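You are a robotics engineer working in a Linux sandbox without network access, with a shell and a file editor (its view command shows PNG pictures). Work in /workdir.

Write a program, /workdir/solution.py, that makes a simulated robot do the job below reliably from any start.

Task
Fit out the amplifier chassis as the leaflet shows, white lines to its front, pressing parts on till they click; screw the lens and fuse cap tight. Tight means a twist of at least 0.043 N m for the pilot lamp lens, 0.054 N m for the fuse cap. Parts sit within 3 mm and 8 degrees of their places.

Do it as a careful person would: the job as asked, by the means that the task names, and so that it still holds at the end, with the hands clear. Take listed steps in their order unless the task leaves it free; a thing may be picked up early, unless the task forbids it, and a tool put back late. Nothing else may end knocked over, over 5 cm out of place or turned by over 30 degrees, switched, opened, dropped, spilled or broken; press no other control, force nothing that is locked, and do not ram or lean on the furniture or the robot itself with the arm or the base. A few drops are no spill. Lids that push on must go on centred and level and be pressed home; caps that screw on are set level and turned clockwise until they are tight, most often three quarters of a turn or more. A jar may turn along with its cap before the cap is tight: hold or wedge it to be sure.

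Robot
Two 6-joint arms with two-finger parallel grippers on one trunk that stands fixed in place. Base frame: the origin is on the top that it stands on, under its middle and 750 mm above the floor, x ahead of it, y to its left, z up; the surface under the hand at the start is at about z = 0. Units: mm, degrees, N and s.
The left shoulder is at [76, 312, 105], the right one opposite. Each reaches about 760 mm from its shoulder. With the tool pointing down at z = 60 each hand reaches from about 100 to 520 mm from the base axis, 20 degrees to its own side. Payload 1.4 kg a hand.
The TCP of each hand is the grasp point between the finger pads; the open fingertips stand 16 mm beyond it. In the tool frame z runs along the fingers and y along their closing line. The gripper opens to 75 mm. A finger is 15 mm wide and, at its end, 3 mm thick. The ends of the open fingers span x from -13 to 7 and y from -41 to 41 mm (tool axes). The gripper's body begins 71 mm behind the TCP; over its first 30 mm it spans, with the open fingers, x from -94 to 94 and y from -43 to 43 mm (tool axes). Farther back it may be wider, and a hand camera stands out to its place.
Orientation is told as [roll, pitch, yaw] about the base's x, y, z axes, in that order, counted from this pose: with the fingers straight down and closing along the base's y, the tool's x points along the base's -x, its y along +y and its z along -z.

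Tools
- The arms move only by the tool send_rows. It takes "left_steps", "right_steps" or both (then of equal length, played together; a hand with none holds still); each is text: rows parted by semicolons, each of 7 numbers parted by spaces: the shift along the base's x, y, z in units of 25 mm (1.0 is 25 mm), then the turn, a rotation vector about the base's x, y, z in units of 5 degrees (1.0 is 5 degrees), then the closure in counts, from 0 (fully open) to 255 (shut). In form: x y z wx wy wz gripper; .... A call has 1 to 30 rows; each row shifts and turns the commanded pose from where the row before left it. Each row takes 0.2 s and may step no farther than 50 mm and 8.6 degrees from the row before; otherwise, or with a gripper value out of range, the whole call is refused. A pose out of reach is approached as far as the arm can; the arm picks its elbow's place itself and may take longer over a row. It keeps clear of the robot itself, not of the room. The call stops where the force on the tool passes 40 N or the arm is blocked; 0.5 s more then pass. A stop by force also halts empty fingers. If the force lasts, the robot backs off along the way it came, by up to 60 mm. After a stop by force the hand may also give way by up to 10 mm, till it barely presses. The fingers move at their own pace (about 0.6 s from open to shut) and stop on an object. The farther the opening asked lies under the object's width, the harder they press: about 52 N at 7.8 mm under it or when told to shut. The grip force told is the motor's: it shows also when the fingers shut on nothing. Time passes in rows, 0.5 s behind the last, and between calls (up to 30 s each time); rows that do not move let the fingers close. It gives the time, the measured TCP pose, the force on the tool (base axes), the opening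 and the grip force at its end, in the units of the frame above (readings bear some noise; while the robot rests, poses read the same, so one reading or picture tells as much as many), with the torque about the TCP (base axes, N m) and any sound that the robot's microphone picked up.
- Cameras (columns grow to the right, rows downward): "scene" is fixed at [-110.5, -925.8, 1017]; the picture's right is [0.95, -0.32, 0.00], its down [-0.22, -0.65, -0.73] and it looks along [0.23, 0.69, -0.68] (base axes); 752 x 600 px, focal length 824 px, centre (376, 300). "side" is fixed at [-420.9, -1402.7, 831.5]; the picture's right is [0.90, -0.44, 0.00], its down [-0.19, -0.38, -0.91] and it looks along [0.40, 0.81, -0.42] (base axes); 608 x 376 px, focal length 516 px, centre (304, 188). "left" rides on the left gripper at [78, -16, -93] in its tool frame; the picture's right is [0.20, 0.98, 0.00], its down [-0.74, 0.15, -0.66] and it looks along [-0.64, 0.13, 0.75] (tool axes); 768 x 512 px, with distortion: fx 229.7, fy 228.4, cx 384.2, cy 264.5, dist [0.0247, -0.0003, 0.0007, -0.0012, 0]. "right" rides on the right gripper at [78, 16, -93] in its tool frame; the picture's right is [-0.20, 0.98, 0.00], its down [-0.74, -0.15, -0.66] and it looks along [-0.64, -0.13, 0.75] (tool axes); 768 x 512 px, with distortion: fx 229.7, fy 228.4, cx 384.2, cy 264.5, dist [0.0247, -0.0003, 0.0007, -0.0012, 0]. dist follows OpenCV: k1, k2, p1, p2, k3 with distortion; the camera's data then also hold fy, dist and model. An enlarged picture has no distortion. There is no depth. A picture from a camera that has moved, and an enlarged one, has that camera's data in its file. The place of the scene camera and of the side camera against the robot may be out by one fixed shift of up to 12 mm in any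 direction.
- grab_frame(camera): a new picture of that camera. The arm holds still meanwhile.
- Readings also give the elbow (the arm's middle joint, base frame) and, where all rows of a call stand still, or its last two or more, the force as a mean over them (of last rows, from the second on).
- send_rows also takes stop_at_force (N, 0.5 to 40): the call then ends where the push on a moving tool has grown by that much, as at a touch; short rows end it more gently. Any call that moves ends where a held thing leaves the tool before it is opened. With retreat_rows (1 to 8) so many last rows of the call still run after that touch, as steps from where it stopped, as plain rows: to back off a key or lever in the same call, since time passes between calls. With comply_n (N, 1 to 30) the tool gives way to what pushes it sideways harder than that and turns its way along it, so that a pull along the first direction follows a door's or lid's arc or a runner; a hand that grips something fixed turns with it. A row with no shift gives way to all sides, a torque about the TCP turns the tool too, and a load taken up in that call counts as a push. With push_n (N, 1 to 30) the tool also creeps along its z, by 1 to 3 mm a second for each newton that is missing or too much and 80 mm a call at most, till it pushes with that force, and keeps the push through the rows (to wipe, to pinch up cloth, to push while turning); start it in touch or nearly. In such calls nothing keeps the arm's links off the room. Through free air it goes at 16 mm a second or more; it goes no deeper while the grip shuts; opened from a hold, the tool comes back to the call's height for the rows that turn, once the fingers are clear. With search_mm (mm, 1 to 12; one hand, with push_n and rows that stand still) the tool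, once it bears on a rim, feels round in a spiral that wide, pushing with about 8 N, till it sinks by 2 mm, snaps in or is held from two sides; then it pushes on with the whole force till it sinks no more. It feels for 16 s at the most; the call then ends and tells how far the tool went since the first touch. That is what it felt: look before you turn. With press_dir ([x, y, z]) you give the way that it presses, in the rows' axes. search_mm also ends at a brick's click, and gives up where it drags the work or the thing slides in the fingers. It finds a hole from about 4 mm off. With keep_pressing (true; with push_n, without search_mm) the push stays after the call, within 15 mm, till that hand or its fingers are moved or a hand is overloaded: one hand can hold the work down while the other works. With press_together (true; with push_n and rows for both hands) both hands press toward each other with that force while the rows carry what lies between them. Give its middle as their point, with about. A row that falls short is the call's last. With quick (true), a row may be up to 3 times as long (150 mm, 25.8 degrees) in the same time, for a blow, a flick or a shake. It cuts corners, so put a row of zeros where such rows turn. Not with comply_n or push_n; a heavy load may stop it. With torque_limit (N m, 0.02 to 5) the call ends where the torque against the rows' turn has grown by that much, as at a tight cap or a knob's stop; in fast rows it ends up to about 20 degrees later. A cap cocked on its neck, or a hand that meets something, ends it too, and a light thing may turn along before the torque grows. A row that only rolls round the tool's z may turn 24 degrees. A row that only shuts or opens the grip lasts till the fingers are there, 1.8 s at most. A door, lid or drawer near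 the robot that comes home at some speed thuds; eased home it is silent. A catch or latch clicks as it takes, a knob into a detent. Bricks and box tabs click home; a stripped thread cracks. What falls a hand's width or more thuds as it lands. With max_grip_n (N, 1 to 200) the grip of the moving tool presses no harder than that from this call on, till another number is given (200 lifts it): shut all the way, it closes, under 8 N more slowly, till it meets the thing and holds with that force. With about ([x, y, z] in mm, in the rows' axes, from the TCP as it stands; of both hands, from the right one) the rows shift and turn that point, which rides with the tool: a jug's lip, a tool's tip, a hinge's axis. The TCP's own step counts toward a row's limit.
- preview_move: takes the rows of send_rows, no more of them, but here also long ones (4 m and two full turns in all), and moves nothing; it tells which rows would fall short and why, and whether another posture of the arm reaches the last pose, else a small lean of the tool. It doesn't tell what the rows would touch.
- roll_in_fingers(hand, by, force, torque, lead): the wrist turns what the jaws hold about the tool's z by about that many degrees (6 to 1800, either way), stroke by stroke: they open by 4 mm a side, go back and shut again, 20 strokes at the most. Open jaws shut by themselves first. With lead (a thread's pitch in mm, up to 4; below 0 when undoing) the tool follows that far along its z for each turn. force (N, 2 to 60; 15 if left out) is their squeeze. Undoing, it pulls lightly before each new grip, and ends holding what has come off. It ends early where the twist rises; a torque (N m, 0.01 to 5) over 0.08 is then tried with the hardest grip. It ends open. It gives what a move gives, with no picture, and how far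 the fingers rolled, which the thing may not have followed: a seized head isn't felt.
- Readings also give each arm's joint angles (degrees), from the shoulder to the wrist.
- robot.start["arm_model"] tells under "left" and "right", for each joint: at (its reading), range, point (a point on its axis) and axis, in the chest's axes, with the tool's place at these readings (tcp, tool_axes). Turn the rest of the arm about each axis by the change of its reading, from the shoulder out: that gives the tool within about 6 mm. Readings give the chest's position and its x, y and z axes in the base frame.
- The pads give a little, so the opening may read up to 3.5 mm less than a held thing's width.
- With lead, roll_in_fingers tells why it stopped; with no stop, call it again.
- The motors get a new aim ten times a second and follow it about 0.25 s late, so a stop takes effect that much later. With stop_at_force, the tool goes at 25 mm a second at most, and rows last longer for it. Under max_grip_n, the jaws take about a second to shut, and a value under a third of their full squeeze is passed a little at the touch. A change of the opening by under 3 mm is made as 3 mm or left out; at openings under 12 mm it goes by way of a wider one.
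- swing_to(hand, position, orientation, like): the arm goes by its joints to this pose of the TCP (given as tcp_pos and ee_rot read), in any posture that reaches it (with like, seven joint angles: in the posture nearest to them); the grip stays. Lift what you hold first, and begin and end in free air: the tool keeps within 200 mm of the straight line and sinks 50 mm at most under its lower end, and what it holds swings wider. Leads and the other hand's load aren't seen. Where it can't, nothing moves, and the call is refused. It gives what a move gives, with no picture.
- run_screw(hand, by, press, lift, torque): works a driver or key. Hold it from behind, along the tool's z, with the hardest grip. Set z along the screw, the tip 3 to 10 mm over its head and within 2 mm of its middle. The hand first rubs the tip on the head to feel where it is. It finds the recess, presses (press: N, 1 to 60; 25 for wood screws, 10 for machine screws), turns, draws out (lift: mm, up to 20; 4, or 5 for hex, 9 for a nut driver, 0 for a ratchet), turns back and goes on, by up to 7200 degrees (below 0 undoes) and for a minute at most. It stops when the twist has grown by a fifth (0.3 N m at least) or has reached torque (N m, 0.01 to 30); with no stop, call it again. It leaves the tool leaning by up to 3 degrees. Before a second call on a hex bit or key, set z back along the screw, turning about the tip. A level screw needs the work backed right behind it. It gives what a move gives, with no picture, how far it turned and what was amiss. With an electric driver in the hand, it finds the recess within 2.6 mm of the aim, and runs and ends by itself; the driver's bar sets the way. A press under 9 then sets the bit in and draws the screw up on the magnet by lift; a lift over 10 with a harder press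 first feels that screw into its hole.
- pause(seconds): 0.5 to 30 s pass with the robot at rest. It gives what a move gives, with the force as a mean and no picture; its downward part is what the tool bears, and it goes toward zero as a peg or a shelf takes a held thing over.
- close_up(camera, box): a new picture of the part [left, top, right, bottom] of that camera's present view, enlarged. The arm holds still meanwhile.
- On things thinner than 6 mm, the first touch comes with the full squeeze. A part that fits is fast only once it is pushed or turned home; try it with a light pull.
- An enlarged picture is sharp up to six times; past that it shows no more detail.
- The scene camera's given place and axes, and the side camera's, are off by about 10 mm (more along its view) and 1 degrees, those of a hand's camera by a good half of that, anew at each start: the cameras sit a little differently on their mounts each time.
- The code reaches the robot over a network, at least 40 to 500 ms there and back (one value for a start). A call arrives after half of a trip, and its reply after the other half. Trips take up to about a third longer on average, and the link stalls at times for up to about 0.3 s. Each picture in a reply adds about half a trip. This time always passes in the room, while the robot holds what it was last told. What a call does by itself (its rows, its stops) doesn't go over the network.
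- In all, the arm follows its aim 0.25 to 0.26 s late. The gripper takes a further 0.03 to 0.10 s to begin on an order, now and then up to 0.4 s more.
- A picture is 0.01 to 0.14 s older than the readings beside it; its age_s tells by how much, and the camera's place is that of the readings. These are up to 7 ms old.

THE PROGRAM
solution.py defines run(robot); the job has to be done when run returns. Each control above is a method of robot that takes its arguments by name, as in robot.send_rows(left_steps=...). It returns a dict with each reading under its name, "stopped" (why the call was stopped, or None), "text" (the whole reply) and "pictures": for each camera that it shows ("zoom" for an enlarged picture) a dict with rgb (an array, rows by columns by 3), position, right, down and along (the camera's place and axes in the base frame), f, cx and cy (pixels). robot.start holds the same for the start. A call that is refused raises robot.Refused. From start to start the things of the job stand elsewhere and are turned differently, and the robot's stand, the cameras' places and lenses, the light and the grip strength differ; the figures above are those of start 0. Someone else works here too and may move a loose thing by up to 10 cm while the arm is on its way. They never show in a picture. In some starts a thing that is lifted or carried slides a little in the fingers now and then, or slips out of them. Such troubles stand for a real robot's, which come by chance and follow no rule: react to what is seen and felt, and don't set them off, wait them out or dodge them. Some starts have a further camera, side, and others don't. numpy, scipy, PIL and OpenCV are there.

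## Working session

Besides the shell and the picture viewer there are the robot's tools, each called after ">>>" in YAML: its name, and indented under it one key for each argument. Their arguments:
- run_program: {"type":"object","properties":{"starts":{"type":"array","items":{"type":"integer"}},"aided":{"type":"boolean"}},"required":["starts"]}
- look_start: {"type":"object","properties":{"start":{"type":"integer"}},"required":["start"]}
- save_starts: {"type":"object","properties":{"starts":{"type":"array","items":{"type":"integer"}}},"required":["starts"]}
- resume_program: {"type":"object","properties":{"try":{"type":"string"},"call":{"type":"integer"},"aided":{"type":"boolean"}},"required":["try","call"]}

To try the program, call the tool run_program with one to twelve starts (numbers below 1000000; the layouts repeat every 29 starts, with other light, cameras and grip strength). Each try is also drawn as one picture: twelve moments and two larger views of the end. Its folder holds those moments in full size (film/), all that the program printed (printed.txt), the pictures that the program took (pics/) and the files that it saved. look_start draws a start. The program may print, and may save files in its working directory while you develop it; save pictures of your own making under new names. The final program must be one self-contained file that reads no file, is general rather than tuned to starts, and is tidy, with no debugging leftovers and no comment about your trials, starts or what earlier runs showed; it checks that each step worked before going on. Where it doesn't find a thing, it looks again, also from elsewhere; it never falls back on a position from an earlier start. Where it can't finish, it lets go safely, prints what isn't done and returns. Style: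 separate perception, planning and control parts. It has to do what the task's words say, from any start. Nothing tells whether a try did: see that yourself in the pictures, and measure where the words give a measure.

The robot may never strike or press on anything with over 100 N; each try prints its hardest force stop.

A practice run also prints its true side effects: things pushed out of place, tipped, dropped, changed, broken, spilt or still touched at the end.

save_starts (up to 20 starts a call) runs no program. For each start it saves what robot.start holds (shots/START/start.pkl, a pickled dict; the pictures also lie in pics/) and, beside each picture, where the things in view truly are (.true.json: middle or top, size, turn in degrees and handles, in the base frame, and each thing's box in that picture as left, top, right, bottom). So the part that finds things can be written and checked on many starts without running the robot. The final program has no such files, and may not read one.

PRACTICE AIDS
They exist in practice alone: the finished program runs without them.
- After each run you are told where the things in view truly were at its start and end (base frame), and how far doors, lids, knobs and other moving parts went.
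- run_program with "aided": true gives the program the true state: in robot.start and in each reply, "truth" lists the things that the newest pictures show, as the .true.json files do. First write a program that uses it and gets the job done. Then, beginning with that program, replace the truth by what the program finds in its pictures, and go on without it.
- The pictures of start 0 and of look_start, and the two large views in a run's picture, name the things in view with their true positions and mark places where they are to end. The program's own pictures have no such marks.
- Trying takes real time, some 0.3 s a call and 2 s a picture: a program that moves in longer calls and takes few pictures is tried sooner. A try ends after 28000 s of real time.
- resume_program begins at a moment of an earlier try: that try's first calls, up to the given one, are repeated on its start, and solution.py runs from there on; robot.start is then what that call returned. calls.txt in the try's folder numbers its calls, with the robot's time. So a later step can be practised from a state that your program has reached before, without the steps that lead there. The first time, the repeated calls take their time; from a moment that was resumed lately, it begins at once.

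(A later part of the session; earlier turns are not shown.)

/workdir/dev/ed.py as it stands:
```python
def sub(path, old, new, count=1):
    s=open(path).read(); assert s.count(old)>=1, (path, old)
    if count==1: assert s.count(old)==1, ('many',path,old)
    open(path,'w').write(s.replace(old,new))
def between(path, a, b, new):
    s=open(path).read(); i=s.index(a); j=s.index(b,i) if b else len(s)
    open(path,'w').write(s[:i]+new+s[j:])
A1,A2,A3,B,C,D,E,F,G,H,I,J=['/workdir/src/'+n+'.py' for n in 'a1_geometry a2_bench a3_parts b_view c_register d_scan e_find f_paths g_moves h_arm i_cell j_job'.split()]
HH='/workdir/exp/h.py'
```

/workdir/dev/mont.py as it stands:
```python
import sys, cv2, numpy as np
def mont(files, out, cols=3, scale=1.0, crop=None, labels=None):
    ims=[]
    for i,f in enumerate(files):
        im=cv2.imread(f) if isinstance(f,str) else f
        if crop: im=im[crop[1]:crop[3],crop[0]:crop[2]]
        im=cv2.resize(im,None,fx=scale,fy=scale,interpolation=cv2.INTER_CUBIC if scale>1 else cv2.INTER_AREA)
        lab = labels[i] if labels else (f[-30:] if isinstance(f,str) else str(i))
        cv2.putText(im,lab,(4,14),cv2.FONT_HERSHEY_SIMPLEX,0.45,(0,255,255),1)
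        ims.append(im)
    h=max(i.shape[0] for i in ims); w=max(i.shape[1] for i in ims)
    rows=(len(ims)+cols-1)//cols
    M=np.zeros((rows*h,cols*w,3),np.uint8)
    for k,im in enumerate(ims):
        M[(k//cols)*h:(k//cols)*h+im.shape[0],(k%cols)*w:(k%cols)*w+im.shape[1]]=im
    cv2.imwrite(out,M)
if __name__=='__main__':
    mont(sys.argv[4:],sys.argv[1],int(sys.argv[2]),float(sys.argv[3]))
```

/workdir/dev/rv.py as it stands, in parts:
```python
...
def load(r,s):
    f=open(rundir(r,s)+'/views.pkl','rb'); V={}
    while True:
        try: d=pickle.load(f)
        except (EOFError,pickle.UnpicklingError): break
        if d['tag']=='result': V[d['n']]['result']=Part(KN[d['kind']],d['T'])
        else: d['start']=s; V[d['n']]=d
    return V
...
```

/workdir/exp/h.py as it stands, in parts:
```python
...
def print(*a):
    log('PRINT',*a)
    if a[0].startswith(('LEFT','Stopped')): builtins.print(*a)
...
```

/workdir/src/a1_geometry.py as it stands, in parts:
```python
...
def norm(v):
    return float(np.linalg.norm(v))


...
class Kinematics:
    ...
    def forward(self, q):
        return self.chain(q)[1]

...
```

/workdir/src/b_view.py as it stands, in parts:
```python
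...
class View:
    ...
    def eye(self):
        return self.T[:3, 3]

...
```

```bash
cd /workdir && cat src/a1_geometry.py | sed -n 1,217p
```

```text
import functools
import itertools
import math
import re

import cv2
import numpy as np
from scipy import ndimage
from scipy.spatial.transform import Rotation

# ======================================================================================
# Geometry. Lengths are in mm, angles in degrees; a pose is a 4 x 4 matrix.
# ======================================================================================

EX, EY, EZ = np.eye(3)
TOOL_DOWN = np.diag([-1.0, 1.0, -1.0])


def vec(*values):
    return np.array(values, float)


def unit(v):
    v = np.asarray(v, float)
    return v / (np.linalg.norm(v, axis=-1, keepdims=True) + 1e-12)


def norm(v):
    return float(np.linalg.norm(v))


def cross(a, b):
    return vec(a[1] * b[2] - a[2] * b[1], a[2] * b[0] - a[0] * b[2], a[0] * b[1] - a[1] * b[0])


def wrap(angle):
    return (angle + 180.0) % 360.0 - 180.0


def heading(v):
    return math.degrees(math.atan2(v[1], v[0]))


def level(angle):
    """The horizontal unit vector with this heading."""
    return vec(math.cos(math.radians(angle)), math.sin(math.radians(angle)), 0.0)


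def angle_between(a, b):
    return math.degrees(math.acos(np.clip(unit(a) @ unit(b), -1.0, 1.0)))


def rot(rotation_vector):
    return cv2.Rodrigues(np.radians(np.asarray(rotation_vector, float)))[0]


def rotvec(R):
    return Rotation.from_matrix(R[:3, :3]).as_rotvec(degrees=True)


def align(a, b):
    """The smallest rotation that takes direction a to direction b."""
    axis = cross(unit(a), unit(b))
    return rot(unit(axis) * angle_between(a, b))


def pose(R=np.eye(3), p=(0.0, 0.0, 0.0)):
    T = np.eye(4)
    T[:3, :3], T[:3, 3] = R, p
    return T


def inv(T):
    return pose(T[:3, :3].T, -T[:3, :3].T @ T[:3, 3])


def apply(T, points):
    return np.asarray(points, float) @ T[:3, :3].T + T[:3, 3]


def shifted(T, shift):
    return pose(T[:3, :3], T[:3, 3] + shift)


def turned(T, rotation_vector, about):
    R = rot(rotation_vector)
    return pose(R @ T[:3, :3], about + R @ (T[:3, 3] - about))


def blend(A, B, share):
    R = rot(share * rotvec(B[:3, :3] @ A[:3, :3].T)) @ A[:3, :3]
    return pose(R, A[:3, 3] + share * (B[:3, 3] - A[:3, 3]))


def pose_gap(A, B):
    """The distance and the angle between two poses."""
    return norm(A[:3, 3] - B[:3, 3]), norm(rotvec(A[:3, :3] @ B[:3, :3].T))


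def frame_on_axis(axis, front=EX):
    """A rotation whose z is the axis and whose x lies toward front."""
    z = unit(axis)
    if abs(z @ unit(front)) > 0.99:
        front = EY if abs(z[1]) < 0.9 else EZ
    y = unit(cross(z, front))
    return np.column_stack([cross(y, z), y, z])


# ======================================================================================
# Arm kinematics. The joints are swing, shoulder, elbow, wrist pitch, wrist yaw and roll,
# all with the right arm's signs and with the wrist yaw counted from straight.
# ======================================================================================


class Kinematics:
    SHOULDER_OUT = 20.0
    UPPER_ARM = 264.0
    FOREARM = 252.24
    FOREARM_BEND = 13.76
    WRIST = 74.0
    INWARD_SWING = 86.0  # farther in, the forearm meets the mast
    HAND = vec(44.0, 0.0, 166.3)
    HAND_WEIGHT_AT = vec(-35.0, 0.0, -95.0)
    STIFFNESS = vec(80, 80, 80, 10, 10, 10)  # N m a radian

    def __init__(self, model, chest):
        self.sign = model["axis"][0][2]
        self.sign_of_side = 1 if model["point"][0][1] > 0 else -1
        self.base = vec(*model["point"][0][:2], 0.0) + vec(0.0, 0.0, chest[2])
        ends = np.array([self.from_reading([r[k] for r in model["range"]]) for k in (0, 1)])
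        self.low, self.high = ends.min(0), ends.max(0)
        self.low[2] = self.FOREARM_BEND + 10
        (self.low if self.sign_of_side > 0 else self.high)[0] = -self.sign_of_side * self.INWARD_SWING

    def from_reading(self, a):
        s = self.sign
        return vec(s * a[0], a[1], a[3], a[4], s * (a[5] - 90.0), s * a[6])

    def chain(self, q):
        """The shoulder, elbow, wrist and hand root as points, and the tool's pose."""
        out = level(q[0])
        side = vec(-out[1], out[0], 0.0)

        def way(pitch):
            return out * math.sin(math.radians(pitch)) + EZ * math.cos(math.radians(pitch))

        shoulder = self.base + self.SHOULDER_OUT * out
        elbow = shoulder + self.UPPER_ARM * way(q[1])
        wrist = elbow + self.FOREARM * way(q[1] + q[2] - self.FOREARM_BEND)
        z = way(q[1] + q[2] + q[3])
        root = wrist + self.WRIST * z
        R = np.column_stack([cross(side, z), side, z]) @ rot(EX * q[4]) @ rot(EZ * q[5])
        return np.array([shoulder, elbow, wrist, root]), pose(R, root + R @ self.HAND)

    def forward(self, q):
        return self.chain(q)[1]

    def wrist_points(self, q):
        """For one posture or many: points in the tool frame along the wrist and along the motor that stands out from it."""
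        yaw, roll = np.moveaxis(np.radians(q[..., 4:]), -1, 0)
        out = np.stack([-np.cos(roll), np.sin(roll), 0 * roll], -1)
        back = -self.WRIST * np.stack([np.sin(yaw) * np.sin(roll), np.sin(yaw) * np.cos(roll), np.cos(yaw)], -1)
        return np.stack([38 * out, 72 * out, back / 2, back], -2) - self.HAND

    def levers(self, q, point, way=EZ):
        """The lever that a force along a way, at a point of the tool, has about each joint."""
        (shoulder, elbow, wrist, root), T = self.chain(q)
        side = level(q[0] + 90.0)
        axes = np.array([EZ, side, side, side, cross(side, unit(root - wrist)), T[:3, 2]])
        arms = apply(T, point) - np.array([shoulder, shoulder, elbow, wrist, root, root])
        return np.cross(axes, arms) @ way

    def loads(self, q):
        """How hard the hand's weight turns each joint, as its lever in units of 100 mm."""
        return -self.levers(q, self.HAND_WEIGHT_AT) / 100.0

    def pressing(self, q, point, force, outward=0.0):
        """The joints to aim for, so that a point of the tool that is stopped at q presses down, and outward by a share of that."""
        return q - np.degrees(force * self.levers(q, point, EZ - outward * level(q[0])) / 1000.0 / self.STIFFNESS)

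    def inverse(self, T):
        """The joints for one tool pose or many, whatever their limits; not a number out of reach."""
        x, y, z = np.moveaxis(T[..., :3, 3] - T[..., :3, :3] @ self.HAND - self.base, -1, 0)
        swing = np.arctan2(y, x)
        cos, sin = np.cos(swing)[..., None], np.sin(swing)[..., None]
        out, side, up = T[..., 0, :3] * cos + T[..., 1, :3] * sin, T[..., 1, :3] * cos - T[..., 0, :3] * sin, T[..., 2, :3]
        yaw = -np.arcsin(np.clip(side[..., 2], -1, 1))
        pitch = np.arctan2(out[..., 2], up[..., 2]) % (2 * math.pi)
        r = np.hypot(x, y) - self.WRIST * np.sin(pitch) - self.SHOULDER_OUT
        h = z - self.WRIST * np.cos(pitch)
        a, b = self.UPPER_ARM, self.FOREARM
        c = (r * r + h * h - a * a - b * b) / (2 * a * b)
        bend = np.arccos(np.where(np.abs(c) > 0.99, np.nan, c))
        shoulder = np.arctan2(r, h) - np.arctan2(b * np.sin(bend), a + b * c)
        elbow = bend + math.radians(self.FOREARM_BEND)
        across = out * np.cos(pitch)[..., None] - up * np.sin(pitch)[..., None]
        roll = np.arctan2(-across[..., 1], across[..., 0])
        return np.degrees(np.stack([swing, shoulder, elbow, pitch - shoulder - elbow, yaw, roll], -1))

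    def folding_margin(self, q):
        """About how much farther the arm can fold before its hand or its camera meets the upper arm."""
        _, _, elbow, pitch, yaw, roll = np.moveaxis(np.radians(q), -1, 0)
        x, y, z = self.HAND + (75, -18 * self.sign_of_side, -118)
        x, y = x * np.cos(roll) - y * np.sin(roll), x * np.sin(roll) + y * np.cos(roll)
        y, z = y * np.cos(yaw) - z * np.sin(yaw), y * np.sin(yaw) + z * np.cos(yaw)
        camera = self.FOREARM * np.exp(1j * (elbow - math.radians(self.FOREARM_BEND))) + (self.WRIST + z + 1j * x) * np.exp(1j * (elbow + pitch))
        apart = np.sqrt(np.maximum(camera.real, 0) ** 2 + camera.imag ** 2 + y * y)
        return np.minimum(190 - np.degrees(elbow + 0.72 * pitch), (apart - 62) / 3.5)

    def margin(self, q):
        """How far the joints stay from their limits."""
        return np.nan_to_num(np.minimum(np.minimum(q - self.low, self.high - q).min(-1), self.folding_margin(q)), nan=-99.0)


def pose_from_reading(position, roll_pitch_yaw):
    R = Rotation.from_euler("xyz", roll_pitch_yaw, degrees=True).as_matrix()
    return pose(R @ TOOL_DOWN, position)
```

```bash
cd /workdir && cat dev/lib.py dev/ck.py | cut -c1-220
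```

```text
import pickle,sys,glob,json,os,time
for _f in sorted(glob.glob('/workdir/src/*.py')): exec(compile(open(_f).read(),_f,'exec'))
sys.path.insert(0,'/workdir/dev')
from mont import mont
np.set_printoptions(precision=2,suppress=True,linewidth=170)
def loadlog(d):
    L=pickle.load(open(d+'/log.pkl','rb'))
    return L
def getview(d,i,L=None):
    L=L or loadlog(d); p=dict(L[i]); p['rgb']=cv2.imread(f'{d}/p{i:03d}.jpg')[...,::-1]; v=View(p); v.meta=L[i]; return v
def picview(d,name):
    p=json.load(open(f'{d}/pics/{name}.json')); p['rgb']=cv2.imread(f'{d}/pics/{name}.png')[...,::-1]; return View(p)
def rectify(v,z,x0,x1,y0,y1,s=2,grid=50):
    X,Y=np.meshgrid(np.arange(x1,x0,-1/s),np.arange(y1,y0,-1/s),indexing='ij')
    px=v.project(np.stack([X,Y,np.full_like(X,z)],-1)); im=v.sample(px,v.rgb); im[~v.inside(px,0)]=0
    im=np.ascontiguousarray(im[...,::-1]).astype(np.uint8)
    if grid:
        for x in range(-1000,1000,grid):
            if x0<x<x1: r=int((x1-x)*s); im[r,::4]=(0,255,255); cv2.putText(im,str(x),(0,r-2),0,0.35,(0,255,255))
            if y0<x<y1: c=int((y1-x)*s); im[::4,c]=(0,255,255); cv2.putText(im,str(x),(c+1,im.shape[0]-3),0,0.35,(0,255,255))
    return im
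def bgr(v): return np.ascontiguousarray(v.rgb[...,::-1]).astype(np.uint8)
def dots(im,px,c=(0,255,0),s=1):
    for p in np.asarray(px).reshape(-1,2):
        if np.all(np.abs(p)<5000): cv2.circle(im,(int((p[0]*s-0.5)*8),int((p[1]*s-0.5)*8)),6,c,-1,cv2.LINE_AA,3)
def thaw(d):
    v=View.__new__(View); v.__dict__.update({k:x for k,x in d.items() if k!='jpg'})
    v.rgb=cv2.imdecode(d['jpg'],1)[...,::-1].copy()
    s=Shot.__new__(Shot); s.__dict__.update(d['shot']); v.shot=s; return v
def data(d):
    return pickle.load(open(d+'/data.pkl','rb'))
def views(d,tag=None,arm=None):
    return [thaw(v) for v in data(d)['views'] if (tag is None or v['tag']==tag) and (arm is None or v.get('arm')==arm)]
SURVEY={int(os.path.dirname(f).split('start')[1]):os.path.dirname(f) for f in sorted(glob.glob('/workdir/runs/01[0-2]_start*/data.pkl'))}
CY={0:100,1:200,2:100,3:200,4:200,5:200,6:200,7:50,8:100,9:200,10:100,11:150,12:200,13:200,14:150,15:50,16:100,17:100,18:150,19:200,20:200,21:200,22:200,23:150,24:100,25:100,26:100,27:50,28:150}
def truth(s):
    out={}
    T=list(data(SURVEY[s])['truth']) if s in SURVEY else []
    for f in glob.glob(f'/workdir/shots/{s}/pics/*.true.json'): T+=json.load(open(f))['things']
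    for t in T:
        if 'centre' in t: out[(t['name'],tuple(t['centre']))]=dict(t,p=vec(*t['centre'])-(259.0,CY[s],0))
    return list(out.values())
def gain(im,g=None):
    g=g or 200/np.percentile(im,95); return np.clip(im*g,0,255).astype(np.uint8)
def draw_solids(im,v,solids,c=(0,255,0),s=1):
    import itertools
    for so in solids:
        h=so.half
        if so.round:
            a=np.linspace(0,2*np.pi,24); L=[np.stack([h[0]*np.cos(a),h[0]*np.sin(a),0*a+z],1) for z in(-h[2],h[2])]
        else:
            C=[vec(*k)*h for k in itertools.product((-1,1),repeat=3)]; L=[np.linspace(a,b,30) for a in C for b in C if (a!=b).sum()==1 and (a<=b).all()]
        for l in L:
            P=apply(so.T,l); P[:,2]=np.maximum(P[:,2],0); ok=((P-v.eye)@v.T[:3,2]>0.35*np.linalg.norm(P-v.eye,axis=1)); px=v.project(P)[ok]*s-0.5
            if len(px)>1: cv2.polylines(im,[np.clip(px*8,-1e5,1e5).astype(np.int32)],False,c,1,cv2.LINE_AA,3)
    return im
cv2.setNumThreads(1)
KINDS=[POWER,RECTIFIER,CAPACITOR,PREAMP,SHIELD,FUSE,LENS,CAP,BLACK_KNOB,RED_KNOB]
NAMES={POWER:'power',RECTIFIER:'rect',CAPACITOR:'filter',PREAMP:'preamp',SHIELD:'tube sh',FUSE:'mains',LENS:'pilot',CAP:'fuse cap',BLACK_KNOB:'ampl',RED_KNOB:'ampl'}
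def survey_scans(s,arm,idx):
    D=data(SURVEY[s]); x=D['x'][arm]; sd=1 if arm=='left' else -1; out=[]
    fy=300*sd-CY[s]; room=Room(floors()+fixtures()+furniture()+[block((-240,-158,fy-105,fy+105),15),post(vec(-199,fy,130),45)])
    V=[v for v in D['views'] if v['tag']=='zoom' and v['arm']==arm]
    for i in idx:
        if i>=len(V): continue
        v=thaw(V[i]); tool=v.T@inv(nudged(pose(p=CAMERA_AT),x[19:25])@pose(p=-CAMERA_AT)@v.shot.lens); b=hand_balls(75,sd)
        v.hand=np.column_stack([apply(tool,b[:,:3]),b[:,3]]); out.append(Scan(v,room,norm(v.eye-v.target)))
    return out
def draw_part(im,v,part,c=(0,255,0),s=1,off=(0,0)):
    pr=probes_of(part.kind); tw=unit(v.eye-part.middle); row=int(round(angle_between(tw,part.axis)/5))
    P=apply(pose(frame_on_axis(part.axis,tw+1e-3*EX) if abs(tw@part.axis)<0.99 else np.column_stack([cross(unit(cross(part.axis,tw)),part.axis),unit(cross(part.axis,tw)),part.axis]),part.T[:3,3]),pr.edges[pr.edge_weights
    if ((P-v.eye)@v.T[:3,2]).min()>20: dots(im,v.project(P)-off,c,s)
def crop(v,part,size=200,draw=True):
    m=v.project(part.middle); r=(part.kind.length/2+12)*v.f[0]/max(20,(part.middle-v.eye)@v.T[:3,2]); s=size/2/r
    im=cv2.warpAffine(bgr(v),np.array([[s,0,size/2-s*m[0]+0.5*s-0.5],[0,s,size/2-s*m[1]+0.5*s-0.5]]),(size,size),flags=cv2.INTER_CUBIC); im=gain(im,min(4,210/(np.percentile(im,98)+1)))
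    if draw: draw_part(im,v,part,s=s,off=m-r)
    return im
# exec this: job=thaw_job(run,start,call)
import os,glob,sys
os.makedirs('/tmp/w',exist_ok=True); os.chdir('/tmp/w')
for _f in sorted(glob.glob('/workdir/src/*.py'))+['/workdir/exp/h.py']: exec(compile(open(_f).read(),_f,'exec'))
class _R: start={}; Refused=Exception
_find=_U.find_class
_U.find_class=lambda s,m,n: globals()[n] if n in globals() and isinstance(globals()[n],type) and not m.startswith('numpy') else pickle.Unpickler.find_class(s,m,n)
def thaw_job(r,s,call):
    job=restore(_R(),f'/workdir/runs/{r:03d}_start{s}/ck_{call}.pkl'); job.cell.__dict__.setdefault('mirages',[]); return job
print=builtins.print
```

```bash
cd /workdir && cat > dev/t99.py <<'E'
exec(open('/workdir/dev/rv.py').read())
st=pickle.load(open('shots/0/start.pkl','rb'))
K={a:Kinematics(st['arm_model'][a],st['chest position']) for a in('left','right')}
for r,s in [(33,x) for x in (279,308,284,291,295,299,305,306,307,316,312,296)]:
    V=load(r,s)
    for a in('left','right'):
        ds=[d for d in V.values() if d['arm']==a]
        P=np.array([d['shot']['lens'][:3,3] for d in ds]); R=np.array([K[a].forward(d['shot']['joints'])[:3,:3] for d in ds])
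        A=np.concatenate([np.tile(np.eye(3),(len(P),1,1)),R.transpose(0,2,1)],2).reshape(-1,6)
        x=np.linalg.lstsq(A,P.ravel(),rcond=None)[0]; res=(P.ravel()-A@x).reshape(-1,3); e=np.linalg.norm(res,axis=1)
        print(s,a[0],len(P),'sd before',P.std(0),'fit',x,'res',res.std(0),'worst',e.max().round(1),ds[e.argmax()]['n'])
E
timeout 500 python dev/t99.py
```

```text
279 l 96 sd before [1.21 1.3  0.42] fit [ 77.47 -16.06 -93.34  -1.31  -1.21  -1.13] res [0.2  0.26 0.2 ] worst 1.0 83
279 r 36 sd before [0.84 0.79 0.3 ] fit [ 77.44  16.06 -93.31  -1.2   -0.13   0.91] res [0.29 0.23 0.24] worst 1.1 104
308 l 99 sd before [1.19 1.   0.71] fit [ 77.47 -16.04 -93.45  -1.25   1.1   -1.17] res [0.23 0.2  0.19] worst 0.9 3
308 r 31 sd before [0.9  0.86 0.4 ] fit [ 77.55  15.93 -93.51  -0.17   1.23   0.71] res [0.23 0.19 0.17] worst 0.6 100
284 l 101 sd before [0.8  0.83 0.31] fit [ 77.45 -16.09 -93.56   1.07   0.71  -0.99] res [0.31 0.27 0.23] worst 1.3 7
284 r 34 sd before [0.84 0.45 0.66] fit [ 77.51  16.09 -93.63   0.84  -0.04   0.25] res [0.59 0.21 0.63] worst 4.6 124
291 l 84 sd before [0.93 1.16 0.36] fit [ 77.51 -16.03 -93.53   1.49   0.55  -1.19] res [0.3  0.28 0.23] worst 1.3 29
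291 r 18 sd before [0.74 0.73 0.43] fit [ 77.27  16.02 -93.04   1.04  -0.37   0.87] res [0.24 0.17 0.19] worst 0.6 90
295 l 97 sd before [0.84 0.84 0.34] fit [ 77.44 -16.07 -93.44   0.21  -1.07  -0.76] res [0.28 0.26 0.3 ] worst 1.9 97
295 r 20 sd before [0.47 0.45 0.28] fit [ 77.42  16.03 -93.36  -0.39  -0.65   0.47] res [0.17 0.23 0.29] worst 1.0 112
299 l 110 sd before [0.72 0.8  0.28] fit [ 77.5  -16.04 -93.45   0.49   0.96  -0.77] res [0.2  0.18 0.24] worst 1.1 64
299 r 19 sd before [0.62 0.68 0.32] fit [ 77.49  16.06 -93.46   0.77   0.4    0.5 ] res [0.34 0.26 0.2 ] worst 1.1 12
305 l 93 sd before [0.95 0.87 0.34] fit [ 77.45 -16.06 -93.33   1.22   0.58  -0.84] res [0.24 0.2  0.23] worst 0.9 40
305 r 35 sd before [0.67 0.69 0.33] fit [ 77.5   16.05 -93.29   0.83  -0.19   0.75] res [0.23 0.29 0.21] worst 1.1 120
306 l 77 sd before [0.83 0.96 0.28] fit [ 77.49 -16.09 -93.47   1.17  -0.78  -1.06] res [0.24 0.19 0.21] worst 0.8 35
306 r 44 sd before [0.61 0.6  0.21] fit [ 77.42  16.08 -93.69   0.24  -0.97   0.4 ] res [0.21 0.2  0.12] worst 0.6 118
307 l 80 sd before [1.17 1.27 0.41] fit [ 77.5  -16.09 -93.3   -0.16  -1.77  -1.09] res [0.28 0.22 0.25] worst 1.2 22
307 r 32 sd before [0.72 0.78 0.29] fit [ 77.43  16.09 -93.55  -0.87  -0.82   0.76] res [0.25 0.24 0.22] worst 1.0 64
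316 l 80 sd before [1.08 1.15 0.43] fit [ 77.45 -16.1  -93.41   1.76  -0.3   -1.17] res [0.21 0.29 0.25] worst 1.1 80
316 r 30 sd before [0.87 0.69 0.31] fit [ 77.39  16.03 -93.34   0.8   -0.92   0.93] res [0.19 0.26 0.16] worst 1.0 14
312 l 87 sd before [0.73 0.86 0.28] fit [ 77.46 -16.1  -93.18   0.77   0.83  -0.6 ] res [0.25 0.21 0.22] worst 1.0 22
312 r 17 sd before [0.65 0.55 0.24] fit [ 77.49  16.13 -93.53   0.87   0.1    0.5 ] res [0.32 0.17 0.15] worst 0.7 12
296 l 83 sd before [1.12 1.01 0.37] fit [ 77.49 -16.08 -93.4    0.32  -1.48  -1.03] res [0.24 0.22 0.22] worst 1.0 51
296 r 15 sd before [0.48 0.75 0.24] fit [ 77.4   15.92 -93.23  -0.49  -0.95   1.  ] res [0.14 0.28 0.18] worst 0.6 14
```

```bash
cd /workdir && ls runs/033_start284/pics | sed -n 1,8p; cat runs/033_start284/pics/$(ls runs/033_start284/pics | grep json | sed -n 5p) | head -c 700; echo; grep -ln "grab_frame" exp/*.py | head; grep -n "grab_frame" exp/base0.py exp/e1.py | cut -c1-260; ls runs/001_start0 runs/002_start0 2>/dev/null | head -20; grep -c "" runs/001_start0/printed.txt; grep -n -i "keys\|tcp_pos" runs/001_start0/printed.txt | head -5 | cut -c1-400
```

```text
000_left.json
000_left.png
000_right.json
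000_right.png
000_scene.json
000_scene.png
000_side.json
000_side.png
{"position": [143.8, 270.0, 272.1], "right": [-0.0574, 0.997, -0.0518], "down": [0.5583, 0.0751, 0.8263], "along": [0.8277, 0.0186, -0.5609], "f": 229.7, "cx": 384.2, "cy": 264.5, "fy": 228.4, "dist": [0.0247, -0.0003, 0.0007, -0.0012, 0], "model": "radial", "age_s": 0.042}
exp/base0.py
exp/base2.py
exp/e4.py
exp/h.py
exp/base0.py:46:        r=s.robot.grab_frame(camera=cam) if box is None else s.robot.close_up(camera=cam,box=[int(b) for b in box])grep: runs/001_start0/printed.txt: No such file or directory
grep: runs/001_start0/printed.txt: No such file or directory
```

```bash
cd /workdir; ls; cat b.sh; wc -l src/*.py; diff -rq src bak/src_13
```

```text
b.sh
bak
dev
exp
l.sh
pics
runs
shots
solution.py
src
start0
v
#!/bin/sh
# ./b.sh NAME: src + logging harness + exp/NAME.py ; ./b.sh alone: the deliverable
if [ -z "$1" ]; then cat src/*.py > solution.py; else cat src/*.py exp/h.py exp/$1.py > solution.py; fi; python -c "import ast;ast.parse(open('solution.py').read())"
   217 src/a1_geometry.py
   153 src/a2_bench.py
   145 src/a3_parts.py
    72 src/b_view.py
   387 src/c_register.py
   201 src/d_scan.py
   316 src/e_find.py
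   191 src/f_paths.py
   436 src/g_moves.py
   227 src/h_arm.py
   250 src/i_cell.py
   429 src/j_job.py
  3024 total
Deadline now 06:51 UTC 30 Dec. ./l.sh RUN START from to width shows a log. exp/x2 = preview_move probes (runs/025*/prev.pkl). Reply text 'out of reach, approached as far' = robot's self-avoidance
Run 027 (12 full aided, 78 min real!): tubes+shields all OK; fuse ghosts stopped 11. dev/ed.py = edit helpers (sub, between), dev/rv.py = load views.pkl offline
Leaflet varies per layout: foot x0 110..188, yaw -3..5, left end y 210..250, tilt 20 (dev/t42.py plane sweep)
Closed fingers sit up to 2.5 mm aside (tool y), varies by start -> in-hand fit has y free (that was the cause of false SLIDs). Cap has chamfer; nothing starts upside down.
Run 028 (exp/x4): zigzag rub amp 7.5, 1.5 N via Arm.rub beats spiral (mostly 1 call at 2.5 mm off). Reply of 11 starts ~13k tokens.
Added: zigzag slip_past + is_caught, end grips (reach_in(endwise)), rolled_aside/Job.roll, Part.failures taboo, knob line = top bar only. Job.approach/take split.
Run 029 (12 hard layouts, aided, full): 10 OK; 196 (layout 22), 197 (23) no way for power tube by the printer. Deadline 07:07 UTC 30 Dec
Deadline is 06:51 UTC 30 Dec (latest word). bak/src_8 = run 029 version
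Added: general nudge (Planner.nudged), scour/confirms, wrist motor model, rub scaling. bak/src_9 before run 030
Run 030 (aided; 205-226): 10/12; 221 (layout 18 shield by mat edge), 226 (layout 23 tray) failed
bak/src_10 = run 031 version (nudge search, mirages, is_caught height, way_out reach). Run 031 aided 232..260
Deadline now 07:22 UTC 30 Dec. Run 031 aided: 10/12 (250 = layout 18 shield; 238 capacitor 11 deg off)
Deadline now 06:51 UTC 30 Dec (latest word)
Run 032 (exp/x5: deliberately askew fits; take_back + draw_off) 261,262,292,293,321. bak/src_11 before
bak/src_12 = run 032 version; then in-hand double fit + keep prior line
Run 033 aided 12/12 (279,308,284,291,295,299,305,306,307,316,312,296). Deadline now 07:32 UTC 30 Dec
```

```bash
cd /workdir; cat src/h_arm.py
```

```text
# ======================================================================================
# Control: one arm. Its joints are soft, so it is told poses through its model, and presses
# by aiming beyond what it touches.
# ======================================================================================


class Setback(Exception):
    """A step did not go as it should."""


class GiveUp(Exception):
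    """The job cannot go on."""


def closure_for(gap):
    return int(np.clip(round(255 * (1 - gap / OPEN)), 0, 255))


class Arm:
    BENCH_GUESS = vec(260.0, 120.0, 0.0)

    def __init__(self, robot, name):
        self.robot, self.name = robot, name
        self.kinematics = Kinematics(robot.start["arm_model"][name], robot.start["chest position"])
        self.model = ArmModel(self.kinematics, self.BENCH_GUESS)
        self.rest_posture = vec(50.0 * self.kinematics.sign_of_side, -28.0, 108.0, 80.0, 0.0, 0.0)
        self.closure, self.play, self.q, self.clicked = 0, 0.0, None, False
        self.part, self.held, self.held_gap = None, None, 0.0
        self._note(robot.start)
        self.aim = self.read

    def _note(self, reply):
        self.reply = reply
        self.read = pose_from_reading(reply[f"{self.name}_tcp_pos"], reply[f"{self.name}_ee_rot"])
        q = self.kinematics.inverse(self.read)
        self._note_swing(self.kinematics.from_reading(reply[f"{self.name}_joint angles"]) if np.isnan(q).any() else q)
        self.gap = reply[f"{self.name}_finger_gap"]
        self.clicked |= bool(re.search(r"heard:.*(snap|click)", reply["text"]))
        if self.part:
            self.part.T = self.tool @ self.held

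    def _note_swing(self, q):
        if self.q is not None:
            self.play = float(np.clip(self.play + (q[0] - self.q[0]) / 0.15, -1, 1))
        self.q = q

    @property
    def tool(self):
        """Where the tool truly is."""
        return self.model.tool(self.q, self.play)

    @property
    def aimed(self):
        """Where the tool would truly be if it touched nothing."""
        q = self.kinematics.inverse(self.aim)
        return self.tool if np.isnan(q).any() else self.model.tool(q, self.play)

    @property
    def foot(self):
        return self.model.on_bench(self.kinematics.base * (1, 1, 0))

    @property
    def load(self):
        """The held part as balls in the tool frame."""
        return Part(self.part.kind, self.held).balls() if self.part else None

    def solids(self, q=None):
        """The arm as an obstacle for the other one, with the room that the robot keeps round it."""
        (shoulder, elbow, wrist, root), T = self.model.chain(self.q if q is None else q)
        return [post(shoulder + 60 * EZ, 85), rod(shoulder, elbow, 80), rod(elbow, wrist, 80), rod(wrist, root, 80),
                Solid(T @ pose(p=(5, 0, -110)), (140, 100, 90)), Solid(T @ pose(p=(-35, 0, -12)), (75, 80, 48))]

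    def stand_solids(self):
        """The arm's own foot, and the mast that stands between the arms."""
        x, y, _ = self.foot
        mast = self.model.on_bench(vec(-20, 0, 0)) * (1, 1, 0)
        return [block((x - 52, x + 52, y - 118, y + 118), 35.0), post(vec(x, y, 130), 58), post(mast + 700 * EZ, 86)]

    def reaches(self, T, margin=-2.0):
        return self.kinematics.margin(self.model.joints(T, self.play)) > margin

    def posture(self, T):
        if not self.reaches(T):
            raise Setback(f"a pose is out of the {self.name} arm's reach")
        return self.model.joints(T, self.play)

    def _row(self, A, B):
        step = np.concatenate([(B[:3, 3] - A[:3, 3]) / 25.0, rotvec(B[:3, :3] @ A[:3, :3].T) / 5.0])
        return " ".join(f"{v:.4f}" for v in step) + f" {self.closure}"

    def _send(self, aims, **options):
        """Steps through these aims, given as the motors read them; gives why it has not got there, if so."""
        for first in range(0, len(aims), 30):
            poses = [self.aim] + aims[first:first + 30]
            rows = "; ".join(self._row(A, B) for A, B in zip(poses, poses[1:]))
            try:
                self._note(self.robot.send_rows(**{f"{self.name}_steps": rows}, **options))
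            except self.robot.Refused as refusal:
                raise Setback(f"a move was refused: {refusal}")
            stopped = self.reply["stopped"]
            self.aim = self.read if stopped else poses[-1]
            if self.part and (stopped or self.gap < 0.5 * self.held_gap):
                self._note(self.robot.pause(seconds=0.5))
                if self.gap < 0.5 * self.held_gap:
                    raise Setback(f"the {self.part.kind.name} has left the fingers")
            if stopped or "out of reach" in self.reply["text"]:
                return stopped or "a pose is out of its reach"
        return None

    def _send_all(self, aims, **options):
        stopped = self._send(aims, **options)
        if stopped:
            raise Setback(f"the {self.name} arm was stopped: {stopped}")

    def follow(self, path, stride=42.0):
        """Goes through a path of postures in free air, slowing down at its corners."""
        aims, self.aim = [], self.read
        for a, b in zip(path, path[1:]):
            fine = [self.kinematics.forward(q) for q in np.linspace(a, b, 17)]
            gaps = np.array([pose_gap(A, B) for A, B in zip(fine, fine[1:])]).max(0) * 16
            count = math.ceil(max(gaps[0] / stride, gaps[1] / 8.2, 0.01))
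            pace = np.concatenate([[0.35], np.ones(count - 1), [0.45, 0.2]])
            aims += [self.kinematics.forward(a + (b - a) * share) for share in np.cumsum(pace) / pace.sum()]
            self._note_swing(b)
        self._send_all(aims)
        if pose_gap(self.read, self.aim)[0] > 22:
            raise Setback(f"the {self.name} arm is held up")

    def _pressing(self, q, force, outward=0.0):
        """The joints to aim for, so that the held part's foot, stopped at a posture, presses down."""
        kinematics = self.kinematics
        return np.clip(kinematics.pressing(q, self.held[:3, 3], force, outward), kinematics.low + 1, kinematics.high - 1)

    def _aims(self, poses, stride, force=0.0):
        """The aims along straight lines through true poses, at most a stride apart."""
        aims = [self.aim]
        for q in map(self.posture, poses):
            A, B = aims[-1], self.kinematics.forward(self._pressing(q, force) if force else q)
            distance, angle = pose_gap(A, B)
            count = math.ceil(max(distance / stride, angle / 8.4, 0.01))
            aims += [blend(A, B, (i + 1) / count) for i in range(count)]
        return aims[1:]

    def glide(self, *poses, stride=8.0):
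        self._send_all(self._aims(poses, stride))

    def pull(self, T):
        """Aims for a pose that the held part may keep the hand from; False if it is cut short."""
        return not self._send(self._aims([T], 4.0))

    def rub(self, poses, force):
        """Draws the held part's foot over a surface with this force, or more where the arm is stiff,
        and ends bearing on it a little harder."""
        q, forward = self.posture(poses[-1]), self.kinematics.forward
        give = max(forward(q)[2, 3] - forward(self._pressing(q, 1.0))[2, 3], 0.7)
        self._send_all(self._aims(poses, 9.0, force * max(1, 2 / give)) + [forward(self._pressing(q, max(5, 7 / give)))])

    def close_in(self, T, last=8.0):
        """Goes straight to a pose, and makes up for its lag before the last stretch; gives whether nothing held it up."""
        near = blend(T, self.tool, min(last / (pose_gap(T, self.tool)[0] + 1e-6), 0.6))
        for goal, within in ((near, 12.0), (T, 6.0)):
            self.aim = self.read
            self.glide(goal)
            if pose_gap(self.tool, goal)[0] > within:
                return False
        self.settle(T, 1.6, 2)
        return pose_gap(self.tool, T)[0] < 4

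    def twist(self, poses, torque):
        """Turns through true poses; gives whether this much torque has stopped it."""
        stopped = self._send(self._aims(poses, 12.0), torque_limit=torque)
        if stopped and "torque" not in stopped:
            raise Setback(f"the {self.name} arm was stopped: {stopped}")
        return bool(stopped)

    def settle(self, T, within=0.8, tries=3):
        """Corrects what the soft joints leave over; only for use in free air."""
        for _ in range(tries):
            if max(pose_gap(self.tool, T)) < within:
                break
            self.aim = self.read
            self.glide(T, stride=6.0)

    def press(self, q, force):
        """Presses the held part's foot down on what has stopped it at a posture; False if it is cut short.

        Close to its own stand the arm also presses a little outward, since it may not aim into the stand."""
        start = self.kinematics.inverse(self.aim)
        goal = self._pressing(q, force, 0.1 * (norm((self.part.middle - self.foot)[:2]) < 175))
        count = math.ceil(np.abs(goal - start).max() / 0.8 + 0.01)
        return not self._send([self.kinematics.forward(step) for step in np.linspace(start, goal, count + 1)[1:]])

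    def set_gap(self, gap, force=200):
        self.closure = closure_for(gap)
        self._send([self.aim], max_grip_n=force)

    def grip(self, part, force):
        """Closes the fingers on a part, which comes to lie midway between them."""
        self.set_gap(0, force)
        held = Part(part.kind, inv(self.tool) @ part.T)
        if abs(held.axis[1]) > 0.7:
            touch, R = held.middle, align(held.axis, held.axis * EY)
        else:
            touch, R = held.at((10 * EZ - held.at(0)) @ held.axis), align(held.axis, held.axis * (1, 0, 1))
        self.held = pose(R @ held.T[:3, :3], touch * (1, 0, 1) + R @ (held.at(0) - touch))
        self.part, self.held_gap = part, self.gap

    def release(self, gap, gently=False):
        """Opens the fingers; gently, they first let the part come to rest between them."""
        self.part = None
        if gently:
            self.set_gap(self.gap + 4.5)
        self.set_gap(gap)

    def picture(self, box=None):
        """A picture from the hand's camera, or an enlarged part of it, with the lens's true pose."""
        if box is None:
            reply = self.robot.grab_frame(camera=self.name)
        else:
            reply = self.robot.close_up(camera=self.name, box=[int(round(b)) for b in box])
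        view = View(reply["pictures"]["zoom" if box is not None else self.name])
        view.shot = Shot(self.q, self.play, inv(self.read) @ view.T)
        view.past_fingers = view.shot.lens[:3, :3].T @ vec(1.0, 0.0, 0.62)
        view.T, view.gap = self.model.camera(view.shot), self.gap
        return view
```

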